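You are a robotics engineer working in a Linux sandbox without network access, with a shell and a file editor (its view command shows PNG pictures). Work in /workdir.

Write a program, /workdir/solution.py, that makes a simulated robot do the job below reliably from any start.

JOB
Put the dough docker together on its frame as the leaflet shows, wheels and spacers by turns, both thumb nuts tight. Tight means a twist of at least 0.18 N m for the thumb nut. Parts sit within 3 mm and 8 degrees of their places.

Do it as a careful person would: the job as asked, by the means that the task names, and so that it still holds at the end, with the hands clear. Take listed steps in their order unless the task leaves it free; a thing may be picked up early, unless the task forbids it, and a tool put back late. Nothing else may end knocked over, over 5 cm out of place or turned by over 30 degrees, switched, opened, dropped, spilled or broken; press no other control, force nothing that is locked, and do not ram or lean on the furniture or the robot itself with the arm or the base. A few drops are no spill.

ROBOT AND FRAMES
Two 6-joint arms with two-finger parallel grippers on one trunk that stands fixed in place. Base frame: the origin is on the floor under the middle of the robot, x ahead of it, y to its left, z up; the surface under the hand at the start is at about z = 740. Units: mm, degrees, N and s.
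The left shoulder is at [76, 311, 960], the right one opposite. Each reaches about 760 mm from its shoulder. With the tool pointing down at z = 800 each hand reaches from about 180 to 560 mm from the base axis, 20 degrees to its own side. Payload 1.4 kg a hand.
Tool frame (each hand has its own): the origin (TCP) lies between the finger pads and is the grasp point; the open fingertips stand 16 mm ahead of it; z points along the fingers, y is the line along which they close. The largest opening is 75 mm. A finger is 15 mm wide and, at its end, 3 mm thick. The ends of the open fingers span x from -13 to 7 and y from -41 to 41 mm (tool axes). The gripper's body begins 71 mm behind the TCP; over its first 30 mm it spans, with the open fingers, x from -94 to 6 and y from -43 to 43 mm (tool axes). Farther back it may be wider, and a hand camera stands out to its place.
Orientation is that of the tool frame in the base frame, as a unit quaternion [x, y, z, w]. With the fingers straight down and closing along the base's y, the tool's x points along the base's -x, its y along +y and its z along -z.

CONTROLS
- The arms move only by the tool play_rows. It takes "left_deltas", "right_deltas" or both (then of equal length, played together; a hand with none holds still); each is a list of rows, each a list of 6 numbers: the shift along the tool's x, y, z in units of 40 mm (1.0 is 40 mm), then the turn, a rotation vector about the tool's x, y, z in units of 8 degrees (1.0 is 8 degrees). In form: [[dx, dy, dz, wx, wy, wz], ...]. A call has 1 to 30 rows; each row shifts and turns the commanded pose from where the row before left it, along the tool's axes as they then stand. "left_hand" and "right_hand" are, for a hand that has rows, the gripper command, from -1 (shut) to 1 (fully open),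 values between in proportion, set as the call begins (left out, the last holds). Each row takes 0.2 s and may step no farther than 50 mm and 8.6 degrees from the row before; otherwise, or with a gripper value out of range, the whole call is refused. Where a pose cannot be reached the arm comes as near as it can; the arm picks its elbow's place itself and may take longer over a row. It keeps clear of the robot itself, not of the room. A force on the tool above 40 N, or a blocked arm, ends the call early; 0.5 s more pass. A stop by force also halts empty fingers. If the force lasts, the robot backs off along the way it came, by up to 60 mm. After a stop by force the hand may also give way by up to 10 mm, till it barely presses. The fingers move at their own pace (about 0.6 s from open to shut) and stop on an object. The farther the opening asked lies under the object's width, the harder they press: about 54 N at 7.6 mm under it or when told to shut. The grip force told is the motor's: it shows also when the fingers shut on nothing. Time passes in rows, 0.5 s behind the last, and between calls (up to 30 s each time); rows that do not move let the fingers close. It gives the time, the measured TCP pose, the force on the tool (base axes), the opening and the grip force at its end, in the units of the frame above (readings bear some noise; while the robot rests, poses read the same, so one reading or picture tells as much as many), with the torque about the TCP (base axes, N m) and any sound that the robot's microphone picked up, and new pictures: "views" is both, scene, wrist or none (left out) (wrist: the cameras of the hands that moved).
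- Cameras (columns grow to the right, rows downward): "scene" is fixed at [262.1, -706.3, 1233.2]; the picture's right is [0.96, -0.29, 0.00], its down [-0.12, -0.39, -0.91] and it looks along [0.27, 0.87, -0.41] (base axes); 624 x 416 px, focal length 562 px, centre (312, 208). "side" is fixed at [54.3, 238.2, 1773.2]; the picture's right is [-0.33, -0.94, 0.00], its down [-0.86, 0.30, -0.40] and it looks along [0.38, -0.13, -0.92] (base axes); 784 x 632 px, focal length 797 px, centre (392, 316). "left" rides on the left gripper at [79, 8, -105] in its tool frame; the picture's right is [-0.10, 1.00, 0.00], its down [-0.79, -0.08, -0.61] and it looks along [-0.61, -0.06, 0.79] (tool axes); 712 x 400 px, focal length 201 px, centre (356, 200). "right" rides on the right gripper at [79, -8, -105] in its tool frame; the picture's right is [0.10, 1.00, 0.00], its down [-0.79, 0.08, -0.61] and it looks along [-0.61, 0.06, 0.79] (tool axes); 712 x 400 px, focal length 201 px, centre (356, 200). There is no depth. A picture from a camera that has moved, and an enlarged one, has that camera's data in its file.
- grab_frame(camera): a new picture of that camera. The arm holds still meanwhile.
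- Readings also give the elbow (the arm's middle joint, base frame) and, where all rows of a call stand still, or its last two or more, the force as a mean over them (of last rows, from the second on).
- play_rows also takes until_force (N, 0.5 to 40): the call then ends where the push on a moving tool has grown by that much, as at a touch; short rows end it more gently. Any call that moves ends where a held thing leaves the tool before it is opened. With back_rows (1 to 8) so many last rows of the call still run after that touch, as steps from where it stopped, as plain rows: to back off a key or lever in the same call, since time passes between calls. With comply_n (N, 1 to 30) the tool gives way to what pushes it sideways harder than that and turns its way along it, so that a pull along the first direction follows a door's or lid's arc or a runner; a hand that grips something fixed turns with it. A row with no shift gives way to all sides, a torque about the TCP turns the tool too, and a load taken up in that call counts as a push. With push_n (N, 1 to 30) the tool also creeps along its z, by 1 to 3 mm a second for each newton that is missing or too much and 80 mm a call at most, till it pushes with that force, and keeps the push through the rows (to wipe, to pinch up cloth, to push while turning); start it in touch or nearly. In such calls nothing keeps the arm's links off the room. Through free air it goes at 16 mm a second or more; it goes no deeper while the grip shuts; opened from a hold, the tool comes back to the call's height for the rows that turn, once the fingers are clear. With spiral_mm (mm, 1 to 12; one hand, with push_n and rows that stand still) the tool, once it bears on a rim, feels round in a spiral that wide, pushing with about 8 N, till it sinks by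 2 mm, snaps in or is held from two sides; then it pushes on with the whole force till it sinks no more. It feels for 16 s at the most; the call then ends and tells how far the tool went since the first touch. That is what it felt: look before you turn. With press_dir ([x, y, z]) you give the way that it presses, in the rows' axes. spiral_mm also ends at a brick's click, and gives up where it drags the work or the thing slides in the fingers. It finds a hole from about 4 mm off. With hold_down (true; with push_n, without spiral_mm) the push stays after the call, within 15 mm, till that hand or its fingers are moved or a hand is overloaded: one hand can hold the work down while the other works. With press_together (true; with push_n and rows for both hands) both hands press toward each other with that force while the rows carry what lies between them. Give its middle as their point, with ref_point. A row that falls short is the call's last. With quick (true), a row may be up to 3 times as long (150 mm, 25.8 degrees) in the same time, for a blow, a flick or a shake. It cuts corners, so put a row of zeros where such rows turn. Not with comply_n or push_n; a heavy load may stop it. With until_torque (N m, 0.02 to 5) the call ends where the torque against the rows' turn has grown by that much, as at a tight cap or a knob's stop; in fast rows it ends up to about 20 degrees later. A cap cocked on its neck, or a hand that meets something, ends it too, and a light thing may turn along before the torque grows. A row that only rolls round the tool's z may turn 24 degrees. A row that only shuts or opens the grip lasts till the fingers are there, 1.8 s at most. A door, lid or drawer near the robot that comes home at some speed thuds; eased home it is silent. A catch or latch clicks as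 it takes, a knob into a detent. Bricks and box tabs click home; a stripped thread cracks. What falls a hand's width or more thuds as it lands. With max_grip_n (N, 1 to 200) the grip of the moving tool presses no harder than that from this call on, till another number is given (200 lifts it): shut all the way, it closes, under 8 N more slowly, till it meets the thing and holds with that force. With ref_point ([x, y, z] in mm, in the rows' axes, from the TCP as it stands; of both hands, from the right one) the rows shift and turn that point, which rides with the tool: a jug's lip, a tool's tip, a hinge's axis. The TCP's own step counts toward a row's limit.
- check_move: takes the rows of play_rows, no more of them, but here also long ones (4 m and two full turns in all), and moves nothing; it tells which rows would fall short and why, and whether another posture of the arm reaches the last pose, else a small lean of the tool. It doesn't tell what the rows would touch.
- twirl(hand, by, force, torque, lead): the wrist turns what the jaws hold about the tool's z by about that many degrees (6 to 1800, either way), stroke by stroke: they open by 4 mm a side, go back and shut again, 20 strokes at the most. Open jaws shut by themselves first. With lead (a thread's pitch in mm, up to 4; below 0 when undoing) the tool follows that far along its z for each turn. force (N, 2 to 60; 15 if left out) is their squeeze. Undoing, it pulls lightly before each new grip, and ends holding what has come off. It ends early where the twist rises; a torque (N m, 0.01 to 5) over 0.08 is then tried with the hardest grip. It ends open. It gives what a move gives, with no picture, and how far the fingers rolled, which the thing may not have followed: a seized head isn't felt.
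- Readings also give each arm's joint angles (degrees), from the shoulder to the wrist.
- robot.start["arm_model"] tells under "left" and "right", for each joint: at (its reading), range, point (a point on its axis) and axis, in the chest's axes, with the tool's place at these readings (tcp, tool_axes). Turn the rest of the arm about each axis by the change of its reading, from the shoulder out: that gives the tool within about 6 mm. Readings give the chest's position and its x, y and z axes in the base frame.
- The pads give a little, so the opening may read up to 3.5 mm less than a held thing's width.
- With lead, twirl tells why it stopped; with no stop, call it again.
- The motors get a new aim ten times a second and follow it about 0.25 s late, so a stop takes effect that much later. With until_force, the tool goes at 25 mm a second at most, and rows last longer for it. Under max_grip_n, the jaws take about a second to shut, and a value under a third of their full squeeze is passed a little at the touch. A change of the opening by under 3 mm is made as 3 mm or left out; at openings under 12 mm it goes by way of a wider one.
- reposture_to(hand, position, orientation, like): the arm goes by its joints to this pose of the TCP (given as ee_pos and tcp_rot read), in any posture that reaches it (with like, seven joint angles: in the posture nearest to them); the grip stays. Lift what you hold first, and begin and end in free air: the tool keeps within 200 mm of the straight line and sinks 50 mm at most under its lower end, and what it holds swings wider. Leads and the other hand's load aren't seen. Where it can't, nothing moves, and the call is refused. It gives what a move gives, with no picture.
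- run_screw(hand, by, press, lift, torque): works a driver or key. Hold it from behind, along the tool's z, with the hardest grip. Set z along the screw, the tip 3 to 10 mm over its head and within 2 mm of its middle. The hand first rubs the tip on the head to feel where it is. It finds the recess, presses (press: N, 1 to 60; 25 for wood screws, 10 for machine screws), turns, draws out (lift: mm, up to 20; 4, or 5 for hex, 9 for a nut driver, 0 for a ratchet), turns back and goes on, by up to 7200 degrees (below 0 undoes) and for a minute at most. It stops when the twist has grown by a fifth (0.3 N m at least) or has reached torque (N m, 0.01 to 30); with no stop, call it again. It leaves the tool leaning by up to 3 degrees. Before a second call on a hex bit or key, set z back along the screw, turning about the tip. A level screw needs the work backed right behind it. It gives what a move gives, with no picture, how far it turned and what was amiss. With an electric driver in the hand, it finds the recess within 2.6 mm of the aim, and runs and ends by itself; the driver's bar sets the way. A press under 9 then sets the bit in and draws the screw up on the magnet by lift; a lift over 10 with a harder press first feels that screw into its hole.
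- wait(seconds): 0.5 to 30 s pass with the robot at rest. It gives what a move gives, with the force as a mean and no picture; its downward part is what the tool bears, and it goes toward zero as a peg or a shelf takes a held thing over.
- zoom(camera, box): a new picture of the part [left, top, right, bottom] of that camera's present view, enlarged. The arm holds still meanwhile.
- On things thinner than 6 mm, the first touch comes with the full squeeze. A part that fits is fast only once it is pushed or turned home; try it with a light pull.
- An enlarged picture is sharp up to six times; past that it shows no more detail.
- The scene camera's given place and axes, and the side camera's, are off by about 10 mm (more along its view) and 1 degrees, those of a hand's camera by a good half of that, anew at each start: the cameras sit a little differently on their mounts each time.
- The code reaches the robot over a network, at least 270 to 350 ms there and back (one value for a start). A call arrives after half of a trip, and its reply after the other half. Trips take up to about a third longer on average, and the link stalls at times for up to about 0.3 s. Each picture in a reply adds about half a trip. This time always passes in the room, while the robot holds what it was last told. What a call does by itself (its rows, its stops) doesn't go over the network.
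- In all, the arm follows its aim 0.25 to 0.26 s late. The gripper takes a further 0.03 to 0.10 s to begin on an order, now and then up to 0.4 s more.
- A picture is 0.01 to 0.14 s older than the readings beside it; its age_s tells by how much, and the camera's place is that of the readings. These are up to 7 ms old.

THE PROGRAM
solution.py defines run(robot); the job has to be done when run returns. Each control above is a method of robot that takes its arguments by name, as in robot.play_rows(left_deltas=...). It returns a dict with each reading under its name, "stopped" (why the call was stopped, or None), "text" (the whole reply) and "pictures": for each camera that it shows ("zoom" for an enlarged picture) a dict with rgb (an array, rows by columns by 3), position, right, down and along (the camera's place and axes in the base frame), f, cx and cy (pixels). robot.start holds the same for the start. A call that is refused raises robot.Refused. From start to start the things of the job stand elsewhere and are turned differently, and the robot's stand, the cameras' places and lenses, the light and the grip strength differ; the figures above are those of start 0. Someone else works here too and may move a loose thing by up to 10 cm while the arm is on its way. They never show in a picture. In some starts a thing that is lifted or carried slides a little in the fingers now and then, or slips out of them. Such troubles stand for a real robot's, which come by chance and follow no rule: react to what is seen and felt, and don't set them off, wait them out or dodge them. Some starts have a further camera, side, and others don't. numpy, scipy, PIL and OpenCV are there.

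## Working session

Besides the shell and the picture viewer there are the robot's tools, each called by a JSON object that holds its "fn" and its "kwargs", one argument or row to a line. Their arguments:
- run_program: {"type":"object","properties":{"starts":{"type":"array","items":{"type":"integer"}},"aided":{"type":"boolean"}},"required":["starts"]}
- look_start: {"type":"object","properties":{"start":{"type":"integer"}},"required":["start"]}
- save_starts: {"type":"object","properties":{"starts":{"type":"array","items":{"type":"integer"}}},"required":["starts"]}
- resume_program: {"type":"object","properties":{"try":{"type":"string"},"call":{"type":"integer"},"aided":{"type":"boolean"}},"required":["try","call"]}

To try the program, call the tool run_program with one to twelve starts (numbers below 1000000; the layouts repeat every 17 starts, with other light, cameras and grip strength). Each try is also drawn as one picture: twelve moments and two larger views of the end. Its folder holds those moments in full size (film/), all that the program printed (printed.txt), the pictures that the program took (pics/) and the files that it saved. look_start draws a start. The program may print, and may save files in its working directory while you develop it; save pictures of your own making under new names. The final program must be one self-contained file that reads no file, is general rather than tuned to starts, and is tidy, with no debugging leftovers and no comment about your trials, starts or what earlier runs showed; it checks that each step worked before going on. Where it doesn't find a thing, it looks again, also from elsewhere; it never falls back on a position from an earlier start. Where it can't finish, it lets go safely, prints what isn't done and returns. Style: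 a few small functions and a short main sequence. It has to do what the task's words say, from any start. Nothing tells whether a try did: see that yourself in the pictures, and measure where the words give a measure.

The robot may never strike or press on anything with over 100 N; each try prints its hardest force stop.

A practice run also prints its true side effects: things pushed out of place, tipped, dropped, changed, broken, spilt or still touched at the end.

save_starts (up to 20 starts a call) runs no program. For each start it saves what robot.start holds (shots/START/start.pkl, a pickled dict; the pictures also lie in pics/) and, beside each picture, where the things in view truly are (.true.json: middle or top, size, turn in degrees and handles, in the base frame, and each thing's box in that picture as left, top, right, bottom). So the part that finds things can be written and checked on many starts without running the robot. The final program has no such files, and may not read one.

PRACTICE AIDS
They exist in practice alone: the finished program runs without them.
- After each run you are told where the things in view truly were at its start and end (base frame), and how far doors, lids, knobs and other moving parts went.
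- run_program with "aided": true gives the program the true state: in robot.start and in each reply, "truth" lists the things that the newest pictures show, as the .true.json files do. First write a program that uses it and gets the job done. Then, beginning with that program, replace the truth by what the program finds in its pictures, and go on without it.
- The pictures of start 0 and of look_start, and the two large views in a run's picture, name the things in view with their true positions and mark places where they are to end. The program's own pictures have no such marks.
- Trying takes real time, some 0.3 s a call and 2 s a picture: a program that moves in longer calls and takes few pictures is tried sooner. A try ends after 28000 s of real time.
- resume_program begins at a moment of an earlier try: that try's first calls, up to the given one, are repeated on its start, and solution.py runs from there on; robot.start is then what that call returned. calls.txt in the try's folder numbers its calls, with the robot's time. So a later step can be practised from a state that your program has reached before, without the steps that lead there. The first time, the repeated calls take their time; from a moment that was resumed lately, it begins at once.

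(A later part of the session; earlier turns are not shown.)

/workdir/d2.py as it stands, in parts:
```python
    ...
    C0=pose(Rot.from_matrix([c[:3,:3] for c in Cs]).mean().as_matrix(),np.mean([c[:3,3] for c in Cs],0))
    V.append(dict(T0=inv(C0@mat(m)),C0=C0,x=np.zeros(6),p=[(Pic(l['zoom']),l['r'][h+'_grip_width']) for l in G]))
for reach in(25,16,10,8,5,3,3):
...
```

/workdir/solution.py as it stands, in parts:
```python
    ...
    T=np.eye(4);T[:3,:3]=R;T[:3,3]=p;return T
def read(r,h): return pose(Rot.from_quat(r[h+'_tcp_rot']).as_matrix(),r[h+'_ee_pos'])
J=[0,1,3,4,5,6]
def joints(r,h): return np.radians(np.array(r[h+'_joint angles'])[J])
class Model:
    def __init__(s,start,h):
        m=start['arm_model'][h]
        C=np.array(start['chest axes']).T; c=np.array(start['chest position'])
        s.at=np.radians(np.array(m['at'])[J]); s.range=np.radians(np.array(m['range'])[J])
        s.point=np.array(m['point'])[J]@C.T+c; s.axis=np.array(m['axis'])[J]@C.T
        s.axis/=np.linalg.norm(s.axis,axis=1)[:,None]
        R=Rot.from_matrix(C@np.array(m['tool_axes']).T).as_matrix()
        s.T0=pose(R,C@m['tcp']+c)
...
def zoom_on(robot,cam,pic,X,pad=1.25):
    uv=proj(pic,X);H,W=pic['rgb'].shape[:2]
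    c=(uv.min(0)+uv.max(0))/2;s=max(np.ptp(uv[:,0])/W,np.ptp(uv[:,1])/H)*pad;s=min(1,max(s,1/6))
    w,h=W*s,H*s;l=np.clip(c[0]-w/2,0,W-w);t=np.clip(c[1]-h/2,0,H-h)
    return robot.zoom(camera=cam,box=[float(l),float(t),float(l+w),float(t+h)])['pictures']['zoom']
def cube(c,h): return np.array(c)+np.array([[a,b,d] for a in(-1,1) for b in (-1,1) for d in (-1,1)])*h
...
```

```bash
cd /workdir; mkdir -p src
cat > src/a_geo.py <<'E'
"""Puts the dough docker together: wheels and spacers by turns, handle, side plate, two thumb nuts.

Everything is measured with the hand cameras. Outline models of the parts are fitted to the
pictures, and views of the frame's wooden nest calibrate each arm's joint offsets.
Units are mm and radians; a pose is a 4 x 4 matrix, and most helpers also take stacks of them.
"""
import cv2
import numpy as np
from numpy.linalg import norm
from scipy import ndimage
from scipy.optimize import least_squares
from scipy.spatial.transform import Rotation

DEG = np.pi / 180
X, Y, Z = np.eye(3)
TABLE = 740.0
NEST_HEIGHT = 19.0
ROD_Y, POST_Y, ROD_TOP = 26.0, -26.0, 107.0     # in the nest's axes, from the middle of its top


class Trouble(Exception):
    """A step did not work; it may be tried again."""


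# ---------------------------------------------------------------- poses

def rot(v):
    v = np.asarray(v, float)
    return Rotation.from_rotvec(v.reshape(-1, 3)).as_matrix().reshape(v.shape + (3,))


def rotvec(R):
    return Rotation.from_matrix(R.reshape(-1, 3, 3)).as_rotvec().reshape(R.shape[:-1])


def pose(R=np.eye(3), p=(0, 0, 0)):
    R, p = np.asarray(R, float), np.asarray(p, float)
    T = np.zeros(np.broadcast_shapes(R.shape[:-2], p.shape[:-1]) + (4, 4))
    T[..., :3, :3], T[..., :3, 3], T[..., 3, 3] = R, p, 1
    return T


def inv(T):
    return np.linalg.inv(T)


def apply(T, points):
    """Points (n x 3) as seen from outside the pose T."""
    return np.asarray(points, float) @ np.swapaxes(T[..., :3, :3], -1, -2) + T[..., None, :3, 3]


def at(T, point):
    return T[..., :3, :3] @ np.asarray(point, float) + T[..., :3, 3]


def shifted(T, by):
    return pose(p=by) @ T


def turned(T, v, about):
    R = rot(v)
    return pose(R, about - R @ about) @ T


def twist(T):
    return np.concatenate([T[..., :3, 3], rotvec(T[..., :3, :3])], -1)


def untwist(x):
    return pose(rot(x[..., 3:]), x[..., :3])


def unit(v):
    return v / (norm(v, axis=-1, keepdims=True) + 1e-12)


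def bearing(v):
    return np.arctan2(v[..., 1], v[..., 0])


def wrap(angle, period=2 * np.pi):
    return (angle + period / 2) % period - period / 2


def turn_onto(a, b):
    """Rotation vector of the shortest turn from direction a to direction b."""
    axis = np.cross(a, b)
    return unit(axis) * np.arctan2(norm(axis), a @ b)


def pointing(p, heading, tilt):
    """The tool at p, leaning from straight down towards the heading, its fingers closing level."""
    R = rot(np.multiply.outer(heading, Z)) @ rot(np.multiply.outer(tilt, -Y)) @ np.diag([-1.0, 1, -1])
    return pose(R, p)


def between(A, B, mm, deg):
    """Poses on the straight way from A (left out) to B, in steps of at most that size."""
    v, d = rotvec(A[:3, :3].T @ B[:3, :3]), B[:3, 3] - A[:3, 3]
    n = int(max(1, np.ceil(norm(d) / mm), np.ceil(norm(v) / DEG / deg)))
    s = np.arange(1, n + 1)[:, None] / n
    return pose(A[:3, :3] @ rot(v * s), A[:3, 3] + d * s)


E
cat > src/b_fit.py <<'E'
# ---------------------------------------------------------------- fitting outlines to pictures

# Weights on the logarithm of red, green and blue that are larger inside a thing than beside it.
WOOD, STEEL, GREEN = (1, 0, -1), (-1, 0, 1), (-0.6, 1, -0.4)
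LIGHT, DARK, ANY = (0.33, 0.33, 0.33), (-0.33, -0.33, -0.33), (0, 0, 0)


class Picture:
    def __init__(self, shot):
        self.rgb = shot['rgb'][..., :3].astype(np.float32)
        self.f, self.centre = shot['f'], np.array([shot['cx'], shot['cy']]) - 0.5
        self.size = np.array(self.rgb.shape[1::-1])
        axes = np.array([shot['right'], shot['down'], shot['along']]).T
        self.read_pose = pose(Rotation.from_matrix(axes).as_matrix(), shot['position'])

    def project(self, points):
        return self.f * points[..., :2] / np.maximum(points[..., 2:], 1) + self.centre

    def inside(self, pixels, margin=0):
        return ((pixels >= margin) & (pixels <= self.size - 1 - margin)).all(-1)

    def sample(self, pixels):
        grid = pixels.reshape(len(pixels), -1, 2).astype(np.float32)
        colours = cv2.remap(self.rgb, grid, None, cv2.INTER_LINEAR, borderMode=cv2.BORDER_REPLICATE)
        return colours.reshape(pixels.shape[:-1] + (3,))


# An outline has a row for each sample: its place, its direction, the way outwards and the tone inside.

def line(a, b, out, tone, step=3.0):
    a, b = np.array(a, float), np.array(b, float)
    n = max(2, int(norm(b - a) / step))
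    places = a + np.outer((np.arange(n) + 0.5) / n, b - a)
    return np.c_[places, np.tile(np.r_[unit(b - a), out, tone], (n, 1))]


def circle(centre, radius, tone, n=48):
    angle = np.arange(n) * 2 * np.pi / n
    out = np.c_[np.cos(angle), np.sin(angle), 0 * angle]
    return np.c_[centre + radius * out, np.cross(Z, out), out, np.tile(tone, (n, 1))]


def flanks(a, b, radii, eye, tone, step=3.0):
    """The two silhouette lines of a cylinder or slim cone from a to b."""
    a, b = np.array(a, float), np.array(b, float)
    ra, rb = np.broadcast_to(radii, 2)
    axis = unit(b - a)
    along = (eye - a) @ axis
    view = eye - a - along * axis
    cos = np.clip((ra + (rb - ra) * along / norm(b - a)) / norm(view), -1, 1)
    outs = [cos * unit(view) + s * np.sqrt(1 - cos ** 2) * np.cross(axis, unit(view)) for s in (-1, 1)]
    return np.vstack([line(a + ra * o, b + rb * o, o, tone, step) for o in outs])


def box(low, high, eye, tone, inner=None, step=3.0):
    """The silhouette of a box and, with a tone for them, the edges between its visible faces."""
    ends = np.array([low, high], float)
    seen = np.array([eye < ends[0], eye > ends[1]])
    rows = [np.zeros((0, 12))]
    for k, a, b in np.ndindex(3, 2, 2):
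        i, j = (k + 1) % 3, (k + 2) % 3
        faces = int(seen[a, i]) + int(seen[b, j])
        if faces == 1 or (faces == 2 and inner is not None):
            edge, out = ends.copy(), np.zeros(3)
            edge[:, i], edge[:, j], out[i], out[j] = ends[a, i], ends[b, j], 2 * a - 1, 2 * b - 1
            rows.append(line(*edge, out, tone if faces == 1 else inner, step))
    return np.vstack(rows)


def contour(picture, T, outline):
    """Pixels and outward normals of an outline whose pose in the camera is T."""
    points = apply(T, outline[:, :3])
    pixels = picture.project(points)
    along = picture.project(points + 0.1 * outline[:, 3:6] @ T[:3, :3].T) - pixels
    out = picture.project(points + 0.1 * outline[:, 6:9] @ T[:3, :3].T) - pixels
    normals = unit(np.c_[along[:, 1], -along[:, 0]])
    return pixels, normals * np.where((normals * out).sum(1) < 0, -1, 1)[:, None]


def find_edges(picture, pixels, normals, tones, reach):
    """For each sample, how far along its normal the best edge of the right tone lies, and its weight."""
    k = np.arange(-reach - 3, reach + 4.0)
    base = pixels[:, None] + k[:, None] * normals[:, None]
    across = np.c_[-normals[:, 1], normals[:, 0]][:, None]
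    profile = sum(picture.sample(base + a * across) for a in (-1, 0, 1)) / 3
    slope = norm(profile[:, 2:] - profile[:, :-2], axis=2)[:, 1:-1]
    tone = (np.log(profile + 8) * tones[:, None]).sum(2)
    drop = (tone[:, :-6] + tone[:, 1:-5] - tone[:, 6:] - tone[:, 5:-1]) / 2
    right_tone = np.where(tones.any(1)[:, None], np.clip(drop / 0.25, 0, 1), 1)
    middle = slope[:, 1:-1]
    strength = middle / (middle + 12) * right_tone * (middle >= slope[:, :-2]) * (middle >= slope[:, 2:])
    best = np.argmax(strength * np.exp(-0.5 * (k[3:-3] / (0.9 * reach)) ** 2), 1)
    rows = np.arange(len(pixels))
    a, b, c = (slope[rows, best + i] for i in range(3))
    offset = k[3:-3][best] + np.clip(0.5 * (a - c) / np.minimum(a - 2 * b + c, -1e-3), -0.5, 0.5)
    return offset, np.clip((strength[rows, best] - 0.2) / 0.4, 0, 1)


def fit(model, picture, T, sigma, reaches=(16, 11, 7, 5, 3, 3)):
    """Refines the pose T of a model in the camera; sigma tells how far it may be off, in its own axes.

    Returns the pose, the share of the outline that was found, and the pose's information matrix.
    """
    start, prior = T, np.diag(1 / np.square(sigma))
    for reach in reaches:
        outline = model(inv(T)[:3, 3])
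        pixels, normals = contour(picture, T, outline)
        seen = picture.inside(pixels, 4)
        if seen.sum() < 12:
            return start, 0.0, prior
        outline, pixels, normals = outline[seen], pixels[seen], normals[seen]
        offset, found = find_edges(picture, pixels, normals, outline[:, 9:], reach)
        edges = pixels + offset[:, None] * normals
        for step in range(5):
            points = apply(T, outline[:, :3])
            miss = ((edges - picture.project(points)) * normals).sum(1)
            pull = np.c_[normals, -(normals * points[:, :2]).sum(1) / points[:, 2]]
            pull = pull * picture.f / points[:, 2:] @ T[:3, :3]
            jacobian = np.c_[pull, np.cross(outline[:, :3], pull)]
            scale = max(0.7, 0.5 * reach * 0.7 ** step) if reach > 3 else 0.7
            weight = found / (1 + (miss / scale) ** 2) ** 2 / (2 * scale) ** 2
            information = jacobian.T @ (jacobian * weight[:, None]) + prior
            T = T @ untwist(np.linalg.solve(
                information, jacobian.T @ (weight * miss) + prior @ twist(inv(T) @ start)))
    return T, float(np.mean((found > 0.3) & (abs(miss) < 1.5))), information


def slide(model, picture, T, reach):
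    """Swings a pose about the camera, by up to reach pixels, to where the model's tones match best."""
    outline = model(inv(T)[:3, 3])
    outline = outline[outline[:, 9:].any(1)]
    outline = outline[::1 + len(outline) // 200]
    pixels, normals = contour(picture, T, outline)
    step = max(1.0, reach / 20)
    k = np.arange(-reach, reach + 1, step)
    shifts = np.stack(np.meshgrid(k, k), -1).reshape(-1, 2)
    places, gap = pixels[:, None] + shifts, max(3, 1.5 * step) * normals[:, None]
    contrast = np.log(picture.sample(places - gap) + 8) - np.log(picture.sample(places + gap) + 8)
    match = np.clip((contrast * outline[:, None, 9:]).sum(2) / 0.3, -1, 1) * picture.inside(places)
    middle = np.clip(pixels, 0, picture.size).mean(0) - picture.centre
    moved = middle + shifts[np.argmax(match.mean(0))]
    return pose(rot(turn_onto(np.r_[middle, picture.f], np.r_[moved, picture.f]))) @ T


E
cat > src/c_models.py <<'E'
# ---------------------------------------------------------------- outlines of the things

def nest_outline(eye):
    rows = []
    for s in (-1, 1):
        x, tone = (40.3 * s, LIGHT) if s * eye[0] > 40 else (39.4 * s, WOOD)
        rows.append(line([x, -70, 0], [x, 70, 0], s * X, tone))
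        y, tone = (71.0 * s, LIGHT) if s * eye[1] > 71 else (70.8 * s, WOOD)
        rows.append(line([-39, y, 0], [39, y, 0], s * Y, tone))
        rows.append(line([13.3 * s, -39, 0], [13.3 * s, 39, 0], s * X, STEEL))
        rows.append(line([-13, 39.9 * s, 0], [13, 39.9 * s, 0], s * Y, STEEL))
    post = box([-4, POST_Y - 4, 2], [4, POST_Y + 4, 86], eye, ANY)
    rod = flanks([0, ROD_Y, 4], [0, ROD_Y, 92], 3.95, eye, ANY)
    return np.vstack(rows + [post[abs(post[:, 5]) > 0.9], rod])


def finger_outline(opening):
    rows = []
    for s in (-1, 1):
        def place(x, thickness, z):
            return x, s * (opening / 2 + thickness), z
        rows += [line(place(5.06, 0.8, 13.6), place(5.06, 2.2, 13.6), X + Z, DARK, 0.3),
                 line(place(5.0, 3.49, 10), place(5.29, 7.62, -13.7), s * Y, DARK, 1.5),
                 line(place(5.29, 7.62, -13.7), place(5.6, 16.34, -35), s * Y, DARK, 1.5),
                 line(place(-7.86, 0, 13.17), place(-40.66, 1.47, -25), -s * Y, DARK, 2)]
    return np.vstack(rows)


E
cat > src/d_arm.py <<'E'
# ---------------------------------------------------------------- an arm

JOINTS = [0, 1, 3, 4, 5, 6]
ELBOW_LEAST = 24 * DEG      # the arm is all but straight there


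class Arm:
    """One arm with its camera. Poses are true ones: the readings corrected by the calibration."""

    def __init__(self, robot, side):
        self.robot, self.side = robot, side
        start, model = robot.start, robot.start['arm_model'][side]
        chest = pose(np.array(start['chest axes']).T, start['chest position'])
        self.zero = np.array(model['at'])[JOINTS] * DEG
        self.limits = np.array(model['range'])[JOINTS].T * DEG
        self.limits[0, 2] = ELBOW_LEAST
        self.points = apply(chest, np.array(model['point'])[JOINTS])
        self.axes = unit(np.array(model['axis'])[JOINTS] @ chest[:3, :3].T)
        self.base = self.points[0] * [1, 1, 0]
        self.home = chest @ pose(Rotation.from_matrix(np.array(model['tool_axes']).T).as_matrix(), model['tcp'])
        self.offsets = np.zeros(6)
        self.take(start)
        self.aim = self.read_pose
        self.lens = Picture(start['pictures'][side])
        self.nominal_mount = inv(self.read_pose) @ self.lens.read_pose
        self.mount = self.nominal_mount

    def take(self, reply):
        self.reply = reply
        self.read_pose = pose(Rotation.from_quat(reply[self.side + '_tcp_rot']).as_matrix(),
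                              reply[self.side + '_ee_pos'])
        self.read_joints = np.array(reply[self.side + '_joint angles'])[JOINTS] * DEG
        self.opening = reply[self.side + '_grip_width']

    # kinematics

    def chain(self, q):
        """The tool's pose at the joint angles q, and a point on each joint's axis with its direction."""
        T, points, axes = np.eye(4), [], []
        turns = rot((q - self.zero)[..., None] * self.axes)
        for k, (point, axis) in enumerate(zip(self.points, self.axes)):
            T = T @ pose(turns[..., k, :, :], point - turns[..., k, :, :] @ point)
            points.append(at(T, point))
            axes.append(T[..., :3, :3] @ axis)
        return T @ self.home, np.stack(points, -2), np.stack(axes, -2)

    def forward(self, q):
        return self.chain(q)[0]

    def solve(self, goal, margin=0.0):
        """Joint angles for true tool poses, and whether they are reached this far within the limits."""
        low, high = self.limits + self.offsets + np.array([[margin], [-margin]])
        q = np.zeros(goal.shape[:-2] + (6,)) + np.array([0, 20, 90, 30, 90, 0]) * DEG
        turn = bearing(at(goal, [-44, 0, -167]) - self.base) - bearing(self.points[3] - self.base)
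        q[..., 0] = self.zero[0] + wrap(turn) * self.axes[0, 2]
        for _ in range(30):
            T, points, axes = self.chain(q)
            miss = np.concatenate([goal[..., :3, 3] - T[..., :3, 3],
                                   200 * rotvec(goal[..., :3, :3] @ np.swapaxes(T[..., :3, :3], -1, -2))], -1)
            size = norm(miss, axis=-1)
            if size.max() < 0.01:
                break
            J = np.concatenate([np.cross(axes, T[..., None, :3, 3] - points), 200 * axes], -1)
            damped = J @ np.swapaxes(J, -1, -2) + np.eye(6) * (1 + 10 * size[..., None, None])
            step = np.linalg.solve(damped, J @ miss[..., None])[..., 0]
            q = np.clip(q + step / np.maximum(1, abs(step).max(-1, keepdims=True) / 0.5), low, high)
        return q, size < 0.3

    def correction(self, q, offsets):
        return self.forward(q + offsets) @ inv(self.forward(q))

    @property
    def joints(self):
        return self.read_joints + self.offsets

    @property
    def pose(self):
        return self.correction(self.read_joints, self.offsets) @ self.read_pose

    def as_read(self, goal):
        """What the readings would be with the tool at these true poses."""
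        return self.correction(self.solve(goal)[0], -self.offsets) @ goal

    def azimuth(self, point):
        return bearing(point - self.base)

    # motion

    def play(self, aims, opening=None, **options):
        """Commands a row to each of the aims (in the terms of the readings); tells whether all ran."""
        if opening is not None:
            options[self.side + '_hand'] = float(np.clip(opening / 37.5 - 1, -1, 1))
        for first in range(0, len(aims), 30):
            part = np.asarray(aims[first:first + 30])
            steps = twist(inv(np.concatenate([[self.aim], part[:-1]])) @ part)
            rows = steps / np.repeat([40, 8 * DEG], 3)
            self.take(self.robot.play_rows(**{self.side + '_deltas': rows.tolist()}, **options))
            if self.reply['stopped']:
                self.aim = self.read_pose
                return False
            self.aim = part[-1]
        return True

    def move(self, goal, mm=30, deg=6, **options):
        return self.play(between(self.aim, self.as_read(goal), mm, deg), **options)

    def nudge(self, goal, mm=10, **options):
        """Shifts the aim by what the tool still lacks, which works against the joints' friction."""
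        now = self.pose
        aim = pose(self.aim[:3, :3] @ now[:3, :3].T @ goal[:3, :3], self.aim[:3, 3])
        aim[:3, 3] += self.as_read(goal)[:3, 3] - self.as_read(now)[:3, 3]
        return self.play(between(self.aim, aim, mm, 4), **options)

    def settle(self, goal, within=0.5, tries=4):
        for _ in range(tries):
            if norm(self.pose[:3, 3] - goal[:3, 3]) < within:
                break
            self.nudge(goal)

    def swing(self, goal, **options):
        """Goes to the goal along a straight line of the joint angles."""
        a, b = self.joints, self.solve(goal)[0]
        marks = self.forward(np.linspace(a, b, int(2 + abs(b - a).max() / (10 * DEG))) - self.offsets)
        marks[0] = self.aim
        return self.play(np.concatenate([between(p, q, 45, 8) for p, q in zip(marks, marks[1:])]), **options)

    def grip(self, opening, rows=3, **options):
        self.play([self.aim] * rows, opening, **options)

    # seeing

    @property
    def camera(self):
        return self.pose @ self.mount

    def look(self, points):
        """A picture enlarged on these points, with the camera's true pose."""
        pixels = self.lens.project(apply(inv(self.camera), points))
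        pixels = np.clip(pixels, 0, self.lens.size)
        size = self.lens.size * np.clip((np.ptp(pixels, axis=0) / self.lens.size).max(), 1 / 6, 1)
        corner = np.clip((pixels.min(0) + pixels.max(0) - size) / 2, 0, self.lens.size - size)
        reply = self.robot.zoom(camera=self.side, box=np.r_[corner, corner + size].tolist())
        picture = Picture(reply['pictures']['zoom'])
        picture.joints = self.read_joints
        picture.pose = self.true_camera(picture, self.offsets, self.mount)
        return picture

    def true_camera(self, picture, offsets, mount):
        return self.correction(picture.joints, offsets) @ picture.read_pose @ inv(self.nominal_mount) @ mount


def corners(T, half):
    return apply(T, (np.array(list(np.ndindex(2, 2, 2))) * 2 - 1) * np.asarray(half, float))


E
cat > src/e_calib.py <<'E'
# ---------------------------------------------------------------- calibration

# Views of the nest: towards it and sideways (mm), height above it, heading and tilt (degrees).
CALIBRATION_VIEWS = [(-130, 0, 200, 0, 20), (-140, 90, 150, -35, 22), (-150, 0, 80, 0, 18), (-190, 0, 130, 0, 42),
                     (-140, -90, 150, 35, 22), (-80, -40, 170, 0, 24), (-130, 40, 120, 10, 35)]


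def sight_nest(arm, nest, doubt):
    """A picture with the nest's pose in it, or None; doubt is how far off it may look (radians)."""
    picture = arm.look(corners(shifted(nest, 10 * Z), np.array([45, 75, 25]) + 150 * doubt))
    T = slide(nest_outline, picture, inv(picture.pose) @ nest, picture.f * doubt)
    for reaches in ((20, 14, 9, 5), (9, 5, 3, 3)):
        T, share, information = fit(nest_outline, picture, T, [30, 30, 30, 0.2, 0.2, 0.2], reaches)
    return (arm, picture, T, information) if share > 0.6 else None


def sight_fingers(arm):
    """The camera's mount, from the outline of the open fingers."""
    picture = arm.look(corners(pose(p=arm.pose[:3, 3] - 8 * arm.pose[:3, 2]), 0) + np.array(
        [[s * 58, t * 30] for s in (-1, 1) for t in (-1, 1)] * 2) @ arm.camera[:3, :2].T)
    outline = finger_outline(arm.opening)
    T = slide(lambda eye: outline, picture, inv(arm.nominal_mount), 0.08 * picture.f)
    T = pose(inv(arm.nominal_mount)[:3, :3], T[:3, 3])
    T, share, _ = fit(lambda eye: outline, picture, T, [8, 8, 8, 0.008, 0.008, 0.008], (20, 14, 9, 5, 3, 3))
    return T if share > 0.6 else None


def adjust(arms, nest, sightings, fingers):
    """Finds the joint offsets, the cameras' mounts and the nest's place that agree best with all views."""
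    slack = np.diag(np.repeat([0.7, 0.15 * DEG], 3) ** 2)
    scales = [np.linalg.cholesky(inv(inv(information) + slack)).T for *_, information in sightings]

    def unpack(x):
        place = shifted(nest @ pose(rot(x[2] * Z)), [x[0], x[1], 0])
        return place, {arm: (part[:6], arm.nominal_mount @ untwist(part[6:]))
                       for arm, part in zip(arms, x[3:].reshape(-1, 12))}

    def misfit(x):
        place, own = unpack(x)
        views = [scale @ twist(inv(T) @ inv(arm.true_camera(picture, *own[arm])) @ place)
                 for (arm, picture, T, _), scale in zip(sightings, scales)]
        tips = [twist(inv(T) @ inv(own[arm][1])) / np.repeat([0.15, 0.01], 3) for arm, T in fingers]
        return np.concatenate(views + tips + [x / spread])

    spread = np.r_[50, 50, 0.1, np.tile(np.repeat([0.02, 0.04, 5, 0.01], [1, 5, 3, 3]), len(arms))]
    result = least_squares(misfit, 0 * spread, x_scale=spread, loss='soft_l1', f_scale=2, max_nfev=15)
    place, own = unpack(result.x)
    for arm in arms:
        arm.offsets, arm.mount = own[arm]
    DBG('calib', result.x[:3], [np.degrees(a.offsets) for a in arms], 'rms', result.fun[:6 * len(sightings)].std())
    return place


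def calibrate(arms, nest):
    """Looks at the nest from several sides with each arm; returns its exact place."""
    sightings, fingers = [], []
    for arm in arms:
        azimuth = arm.azimuth(nest[:3, 3])
        own = []
        for ahead, aside, up, heading, tilt in CALIBRATION_VIEWS:
            spot = nest[:3, 3] + rot(azimuth * Z) @ [ahead, aside, up]
            arm.swing(pointing(spot, azimuth + heading * DEG, tilt * DEG), opening=75)
            if arm not in dict(fingers) and (T := sight_fingers(arm)) is not None:
                fingers.append((arm, T))
            if sighting := sight_nest(arm, nest, 0.05 if own else 0.17):
                own.append(sighting)
                if len(own) == 1:
                    nest = adjust(arms, nest, sightings + own, fingers)
        if len(own) < 4 or arm not in dict(fingers):
            raise Trouble(f'the {arm.side} arm could not be calibrated')
        sightings += own
        nest = adjust(arms, nest, sightings, fingers)
        park(arm)
    return nest


def park(arm):
    azimuth = np.sign(arm.base[1]) * 12 * DEG
    arm.swing(pointing(arm.base + rot(azimuth * Z) @ [230, 0, 990], azimuth, 10 * DEG))


E
cat > src/dev.py <<'E'
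import pickle,time
from PIL import Image
np.set_printoptions(precision=2,suppress=True,linewidth=200)
def DBG(*a): print(*[('%.2f'%x if isinstance(x,(float,np.floating)) else x) for x in a])
def truth(robot,word,reply=None):
    return [t for t in (reply or robot.start)['truth'] if word in t['name']]
def fixed_zoom(robot,cam,c,half,name=None):
    p=Picture(robot.start['pictures'][cam]);u=p.project(apply(inv(p.read_pose),corners(pose(p=c),half)))
    size=p.size*np.clip((np.ptp(u,axis=0)/p.size).max(),1/6,1);k=np.clip((u.min(0)+u.max(0)-size)/2,0,p.size-size)
    r=robot.zoom(camera=cam,box=np.r_[k,k+size].tolist())
    if name:Image.fromarray(r['pictures']['zoom']['rgb']).save(name+'.png')
    return r
def draw(pic,T,model,scale=1,im=None,col=(255,0,255)):
    if im is None: im=cv2.resize(pic.rgb.astype(np.uint8),None,fx=scale,fy=scale,interpolation=cv2.INTER_CUBIC)
    u,n=contour(pic,T,model(inv(T)[:3,3]))
    for p in u[pic.inside(u)]:cv2.circle(im,tuple(np.round(((p+.5)*scale-.5)*16).astype(int)),10,col,-1,cv2.LINE_AA,4)
    return im
def save(pic,name): Image.fromarray(pic if isinstance(pic,np.ndarray) else pic.rgb.astype(np.uint8)).save(name+'.png')
def keep(pic): 
    d=dict(pic.__dict__);d['rgb']=pic.rgb.astype(np.uint8);return d
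def revive(d):
    p=Picture.__new__(Picture);p.__dict__.update(d);p.rgb=d['rgb'].astype(np.float32);return p
def dump_state(arms,nest,name='state.pkl'):
    pickle.dump(dict(nest=nest,arms={a.side:{k:(keep(v) if k=='lens' else v) for k,v in a.__dict__.items() if k not in('robot','reply')} for a in arms}),open(name,'wb'))
E
cat > exp3.py <<'E'
def run(robot):
    F=np.array(truth(robot,'frame')[0]['centre'])
    arms=[Arm(robot,h) for h in('left','right')]
    for a in arms:park(a)
    t=time.time()
    nest=calibrate(arms,pose(p=[F[0]+10,F[1]-10,759]))
    DBG('nest',twist(nest),'t',time.time()-t,[twist(inv(a.nominal_mount)@a.mount) for a in arms])
    dump_state(arms,nest)
    # repeatability: same pose from different directions
    a=arms[1];az=a.azimuth(nest[:3,3]);G=pointing(nest[:3,3]+rot(az*Z)@[-110,0,130],az,30*DEG)
    a.swing(G)
    for d in [X,-X,Y,-Y,Z,-Z]:
        a.move(turned(shifted(G,12*d),d*5*DEG,G[:3,3]));a.move(G);a.settle(G)
        _,p,T,_=sight_nest(a,nest,.03)
        DBG(d,'miss',a.pose[:3,3]-G[:3,3],'tip',at(p.pose@T,[0,26,107])-at(nest,[0,26,107]),np.degrees(twist(inv(nest)@p.pose@T)[3:]))
    # push on the post with shut fingers
    post=at(nest,[0,POST_Y,80]);G=pointing(post-[32,0,0],0,60*DEG)
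    a.swing(shifted(G,[-30,0,60]),opening=0);a.move(G);a.settle(G)
    fixed_zoom(robot,'scene',post,60,'s0');fixed_zoom(robot,'side',post-30*Z,60,'t0')
    for i in range(9):
        a.move(shifted(G,[4+3*i,0,0]),mm=2)
        DBG(i,a.pose[:3,3]-post,a.reply['right_ft_force'],a.reply['stopped'])
    fixed_zoom(robot,'scene',post,60,'s1');fixed_zoom(robot,'side',post-30*Z,60,'t1')
    a.move(G)
    fixed_zoom(robot,'scene',post,60,'s2');fixed_zoom(robot,'side',post-30*Z,60,'t2')
E
cat > build.sh <<'E'
#!/bin/bash
# usage: build.sh extra.py...
cat src/[a-c]_*.py src/dev.py src/[d-y]_*.py "$@" > solution.py; python3 -m py_compile solution.py
E
chmod +x build.sh; ./build.sh exp3.py
```

```text
(no output)
```

{"fn": "run_program", "kwargs": {
  "starts": [2,11],
  "aided": true
}}

```text
start 2: the program ran to its end; ended at 120 s after 99 calls; force stops 0; side effects: none; picture: runs/005_start2/film.png
truly, at the start (base frame, mm): spiked wheel middle [378.0, -121.0, 746.0], turned 34.0 degrees; spacer ring middle [513.0, -270.0, 746.0], turned -109.0 degrees; spiked wheel middle [636.0, -166.0, 746.0], turned 154.0 degrees; spacer ring middle [604.0, 17.0, 746.0], turned 113.0 degrees; spiked wheel middle [432.0, -298.0, 746.0], turned -140.0 degrees; spacer ring middle [400.0, -190.0, 746.0], turned -151.0 degrees; spiked wheel middle [597.0, -309.0, 746.0], turned -87.0 degrees; docker handle middle [382.0, 111.0, 751.0], turned 93.0 degrees; side plate middle [511.0, 289.0, 761.0], turned -95.0 degrees; thumb nut middle [348.0, 297.0, 747.0], turned -174.0 degrees; thumb nut middle [557.0, 214.0, 757.0], turned -159.0 degrees; dough docker frame middle [507.0, -60.0, 810.0], turned -90.0 degrees; mozzarella slice middle [460.0, -398.0, 754.0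], turned -30.0 degrees; black olive middle [526.0, -398.0, 757.0], turned 7.0 degrees; parts board middle [556.0, 235.0, 762.0], turned -95.0 degrees; mozzarella slice middle [457.0, -462.0, 754.0], turned 30.0 degrees
truly, at the end (base frame, mm): spiked wheel middle [378.0, -121.0, 746.0], turned 34.0 degrees; spacer ring middle [513.0, -270.0, 746.0], turned -109.0 degrees; spiked wheel middle [636.0, -166.0, 746.0], turned 154.0 degrees; spacer ring middle [604.0, 17.0, 746.0], turned 113.0 degrees; spiked wheel middle [432.0, -298.0, 746.0], turned -140.0 degrees; spacer ring middle [400.0, -190.0, 746.0], turned -151.0 degrees; spiked wheel middle [597.0, -309.0, 746.0], turned -87.0 degrees; docker handle middle [382.0, 111.0, 751.0], turned 93.0 degrees; side plate middle [511.0, 289.0, 761.0], turned -95.0 degrees; thumb nut middle [348.0, 297.0, 747.0], turned -174.0 degrees; thumb nut middle [557.0, 214.0, 757.0], turned -159.0 degrees; dough docker frame middle [507.0, -60.0, 810.0], turned -90.0 degrees; mozzarella slice middle [460.0, -398.0, 754.0], turned -30.0 degrees; black olive middle [526.0, -398.0, 757.0], turned 7.0 degrees; leaflet middle [811.0, -96.0, 873.0], turned -94.0 degrees; black olive middle [592.0, -398.0, 757.0], turned 44.0 degrees
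calib [-6.62 14.1   0.02] [array([ 0.09,  0.4 ,  0.17, -0.05,  0.7 , -0.52]), array([0., 0., 0., 0., 0., 0.])] rms 0.01
calib [-1.26 -3.02 -0.02] [array([-0.06,  0.6 , -0.18, -0.02, -0.11, -1.57]), array([0., 0., 0., 0., 0., 0.])] rms 0.90
calib [-1.32 -1.62 -0.  ] [array([ 0.14,  0.6 , -0.18, -0.02, -0.12, -1.62]), array([ 0.24,  0.09,  0.49, -0.48,  0.54, -3.05])] rms 0.85
calib [-0.79 -1.31  0.  ] [array([ 0.32,  0.64, -0.22, -0.02, -0.1 , -1.39]), array([-0.01, -0.03,  0.64, -0.45,  0.23, -3.44])] rms 0.83
nest [507.01 -61.84 759.     0.     0.     0.  ] t 44.90 [array([-0.88,  0.87,  3.5 ,  0.  ,  0.  ,  0.01]), array([ 3.1 , -4.94,  1.84, -0.  ,  0.  , -0.01])]
[1. 0. 0.] miss [ 0.23 -0.07  1.95] tip [ 0.63 -0.94  0.14] [ 0.03  0.01 -0.13]
[-1. -0. -0.] miss [0.62 0.47 0.34] tip [ 0.93 -1.1   0.51] [ 0.04 -0.02 -0.19]
[0. 1. 0.] miss [0.25 0.   0.86] tip [-0.05  0.24  0.4 ] [ 0.05  0.04 -0.05]
[-0. -1. -0.] miss [-1.4  -0.31 -3.22] tip [ 0.88 -1.41  0.16] [-0.05  0.08 -0.21]
[0. 0. 1.] miss [-0.16 -0.04 -0.33] tip [-0.19  0.57  0.31] [-0.04  0.02  0.01]
[-0. -0. -1.] miss [-0.68 -0.2  -0.16] tip [ 0.76 -1.15  0.2 ] [ 0.03  0.05 -0.21]
0 [-31.6    0.34  -0.43] [-0.3, -0.3, 0.0] None
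1 [-27.13   0.79   2.29] [-1.4, 0.3, -0.1] None
2 [-25.1    0.06   2.32] [-1.4, -1.1, 0.9] None
3 [-20.62   0.19   1.7 ] [0.9, 1.6, -1.1] None
4 [-18.72  -0.42   1.59] [-2.4, -1.4, 0.3] None
5 [-16.93  -0.9    1.09] [-2.2, 0.0, 0.4] None
6 [-11.71  -0.18   1.38] [-2.1, -1.2, -0.4] None
7 [-8.02  1.15  2.33] [-1.7, -1.3, -0.3] None
8 [-5.63  0.49  1.33] [-3.3, -2.1, 2.1] None

start 11: the program ran to its end; ended at 115 s after 96 calls; force stops 0; side effects: none; picture: runs/005_start11/film.png
truly, at the start (base frame, mm): spiked wheel middle [515.0, -138.0, 746.0], turned -106.0 degrees; spacer ring middle [438.0, -23.0, 746.0], turned -55.0 degrees; spiked wheel middle [629.0, -149.0, 746.0], turned -62.0 degrees; spacer ring middle [462.0, 40.0, 746.0], turned -131.0 degrees; spiked wheel middle [374.0, -254.0, 746.0], turned 86.0 degrees; spacer ring middle [704.0, 179.0, 746.0], turned 107.0 degrees; spiked wheel middle [566.0, -246.0, 746.0], turned 171.0 degrees; docker handle middle [570.0, 364.0, 760.0], turned -100.0 degrees; side plate middle [503.0, 302.0, 761.0], turned -89.0 degrees; thumb nut middle [388.0, -8.0, 747.0], turned -22.0 degrees; thumb nut middle [507.0, 177.0, 757.0], turned 61.0 degrees; mozzarella slice middle [510.0, -348.0, 754.0], turned -30.0 degrees; dough docker frame middle [557.0, -10.0, 810.0], turned -90.0 degrees; mozzarella slice middle [507.0, -412.0, 754.0], turned 30.0 degrees; black olive middle [576.0, -348.0, 757.0], turned 7.0 degrees; parts board middle [554.0, 253.0, 762.0], turned -89.0 degrees
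truly, at the end (base frame, mm): spiked wheel middle [515.0, -138.0, 746.0], turned -106.0 degrees; spacer ring middle [438.0, -23.0, 746.0], turned -55.0 degrees; spiked wheel middle [629.0, -149.0, 746.0], turned -62.0 degrees; spacer ring middle [462.0, 40.0, 746.0], turned -131.0 degrees; spiked wheel middle [374.0, -254.0, 746.0], turned 86.0 degrees; spacer ring middle [704.0, 179.0, 746.0], turned 107.0 degrees; spiked wheel middle [566.0, -246.0, 746.0], turned 171.0 degrees; docker handle middle [570.0, 364.0, 760.0], turned -100.0 degrees; side plate middle [503.0, 302.0, 761.0], turned -89.0 degrees; thumb nut middle [388.0, -8.0, 747.0], turned -22.0 degrees; thumb nut middle [507.0, 177.0, 757.0], turned 61.0 degrees; dough docker frame middle [557.0, -10.0, 810.0], turned -90.0 degrees; parts board middle [554.0, 253.0, 762.0], turned -89.0 degrees; leaflet middle [854.0, -43.0, 873.0], turned -90.0 degrees; mozzarella slice middle [510.0, -348.0, 754.0], turned -30.0 degrees; black olive middle [576.0, -348.0, 757.0], turned 7.0 degrees
calib [-15.91   0.32  -0.02] [array([-0.09,  1.14,  0.88,  0.63, -0.55,  0.43]), array([0., 0., 0., 0., 0., 0.])] rms 1.87
calib [-11.64   7.99   0.02] [array([ 0.04,  0.13,  0.95,  3.3 , -0.3 ,  1.56]), array([0., 0., 0., 0., 0., 0.])] rms 0.96
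calib [3.69 2.85 0.01] [array([-0.29,  0.55,  0.26,  3.6 , -0.12,  1.88]), array([ 0.81, -0.45,  1.21,  1.51,  1.4 , -2.05])] rms 0.86
calib [1.17 1.45 0.01] [array([-0.46,  0.59,  0.2 ,  3.59, -0.15,  1.99]), array([ 1.14, -0.25,  1.09,  1.24,  1.8 , -2.03])] rms 0.79
nest [544.31  -7.39 759.     0.     0.     0.01] t 44.40 [array([-1.13,  2.46, -8.1 ,  0.  , -0.  , -0.  ]), array([ 2.88, -1.24, -8.  , -0.  ,  0.  , -0.  ])]
[1. 0. 0.] miss [-0.25  0.32  0.  ] tip [0.3  0.17 0.14] [-0.03  0.    0.  ]
[-1. -0. -0.] miss [-0.84 -0.43 -0.35] tip [-0.26  0.73 -0.14] [-0.08  0.01  0.06]
[0. 1. 0.] miss [ 0.74 -0.23  0.44] tip [ 0.45 -0.28  0.28] [-0.03 -0.   -0.05]
[-0. -1. -0.] miss [-0.85 -0.23 -0.73] tip [ 0.38 -0.65  0.43] [-0.03 -0.02 -0.07]
[0. 0. 1.] miss [-0.85  0.09 -0.1 ] tip [-0.65  0.86  0.13] [-0.06  0.01  0.07]
[-0. -0. -1.] miss [-0.24 -0.28  0.11] tip [ 0.41 -0.08  0.45] [-0.04 -0.04 -0.07]
0 [-29.29  -0.37   0.55] [-1.2, -0.3, -0.3] None
1 [-25.7   -0.63   1.94] [-1.2, -0.8, 0.2] None
2 [-22.71  -0.24   1.8 ] [-0.7, -1.2, 0.7] None
3 [-19.02  -0.3    2.35] [-1.6, -1.4, -0.5] None
4 [-17.05  -0.38   0.24] [-1.4, -1.0, 0.6] None
5 [-14.25   0.56   1.34] [-1.7, -0.8, 0.3] None
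6 [-11.76   0.23   1.22] [-1.3, -0.2, 0.0] None
7 [-8.77  0.73  1.06] [-2.7, -1.6, -0.1] None
8 [-5.79  0.63  1.02] [-1.4, -0.7, -0.6] None
```

```bash
cd /workdir && ls -la . src runs
```

```text
.:
total 665808
drwxr-xr-x  8 agent agent      4096 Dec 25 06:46 .
drwxr-xr-x 22 root  root       4096 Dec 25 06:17 ..
drwxr-xr-x  2 agent agent      4096 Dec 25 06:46 __pycache__
-rw-r--r--  1 agent agent   1728756 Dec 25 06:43 a.png
-rw-r--r--  1 agent agent   2014295 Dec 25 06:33 b.png
-rwxr-xr-x  1 agent agent       141 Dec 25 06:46 build.sh
-rw-r--r--  1 agent agent      1321 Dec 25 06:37 d1.py
-rw-r--r--  1 agent agent      3597 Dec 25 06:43 d2.py
-rw-r--r--  1 agent agent      1486 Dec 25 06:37 dimfit.py
-rw-r--r--  1 agent agent       729 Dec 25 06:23 dump.py
-rw-r--r--  1 agent agent      1291 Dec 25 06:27 exp1.py
-rw-r--r--  1 agent agent      1753 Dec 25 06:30 exp2.py
-rw-r--r--  1 agent agent      1380 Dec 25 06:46 exp3.py
-rw-r--r--  1 agent agent      1801 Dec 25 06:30 explib.py
-rw-r--r--  1 agent agent      1662 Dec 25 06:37 kfit.py
-rw-r--r--  1 agent agent      2270 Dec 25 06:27 kin.py
-rw-r--r--  1 agent agent   2261713 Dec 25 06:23 m_scene0.png
-rw-r--r--  1 agent agent   2046706 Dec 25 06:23 m_scene1.png
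-rw-r--r--  1 agent agent   2749176 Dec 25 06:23 m_side0.png
-rw-r--r--  1 agent agent   2605117 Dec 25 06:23 m_side1.png
-rw-r--r--  1 agent agent       920 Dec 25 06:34 meas.py
-rw-r--r--  1 agent agent       513 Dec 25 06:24 mont.py
-rw-r--r--  1 agent agent   2546643 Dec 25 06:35 n0.png
-rw-r--r--  1 agent agent   2531398 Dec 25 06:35 n11.png
-rw-r--r--  1 agent agent   2638468 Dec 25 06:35 n2.png
-rw-r--r--  1 agent agent   2610630 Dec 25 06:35 n7.png
-rw-r--r--  1 agent agent 328938709 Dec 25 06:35 nest.pkl
-rw-r--r--  1 agent agent 328938743 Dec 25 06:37 nest2.pkl
-rw-r--r--  1 agent agent      1832 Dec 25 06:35 nestfit.py
drwxr-xr-x  2 agent agent      4096 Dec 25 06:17 pics
drwxr-xr-x 10 agent agent      4096 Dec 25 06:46 runs
drwxr-xr-x 19 agent agent      4096 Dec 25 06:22 shots
-rw-r--r--  1 agent agent     25675 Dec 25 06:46 solution.py
drwxr-xr-x  2 agent agent      4096 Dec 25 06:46 src
drwxr-xr-x  3 agent agent      4096 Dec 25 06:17 start0
-rw-r--r--  1 agent agent       447 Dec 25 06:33 v1.py
-rw-r--r--  1 agent agent      5594 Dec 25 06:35 vis.py

runs:
total 40
drwxr-xr-x 10 agent agent 4096 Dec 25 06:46 .
drwxr-xr-x  8 agent agent 4096 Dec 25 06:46 ..
drwxr-xr-x  4 agent agent 4096 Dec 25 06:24 002_start4
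drwxr-xr-x  4 agent agent 4096 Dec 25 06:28 003_start0
drwxr-xr-x  4 agent agent 4096 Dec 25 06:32 004_start0
drwxr-xr-x  4 agent agent 4096 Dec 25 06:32 004_start11
drwxr-xr-x  4 agent agent 4096 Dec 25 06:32 004_start2
drwxr-xr-x  4 agent agent 4096 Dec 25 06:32 004_start7
drwxr-xr-x  4 agent agent 4096 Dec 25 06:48 005_start11
drwxr-xr-x  4 agent agent 4096 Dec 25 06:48 005_start2

src:
total 40
drwxr-xr-x 2 agent agent 4096 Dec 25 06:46 .
drwxr-xr-x 8 agent agent 4096 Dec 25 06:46 ..
-rw-r--r-- 1 agent agent 2961 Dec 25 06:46 a_geo.py
-rw-r--r-- 1 agent agent 7280 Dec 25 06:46 b_fit.py
-rw-r--r-- 1 agent agent 1331 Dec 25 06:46 c_models.py
-rw-r--r-- 1 agent agent 7067 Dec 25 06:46 d_arm.py
-rw-r--r-- 1 agent agent 1583 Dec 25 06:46 dev.py
-rw-r--r-- 1 agent agent 4073 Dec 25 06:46 e_calib.py
```

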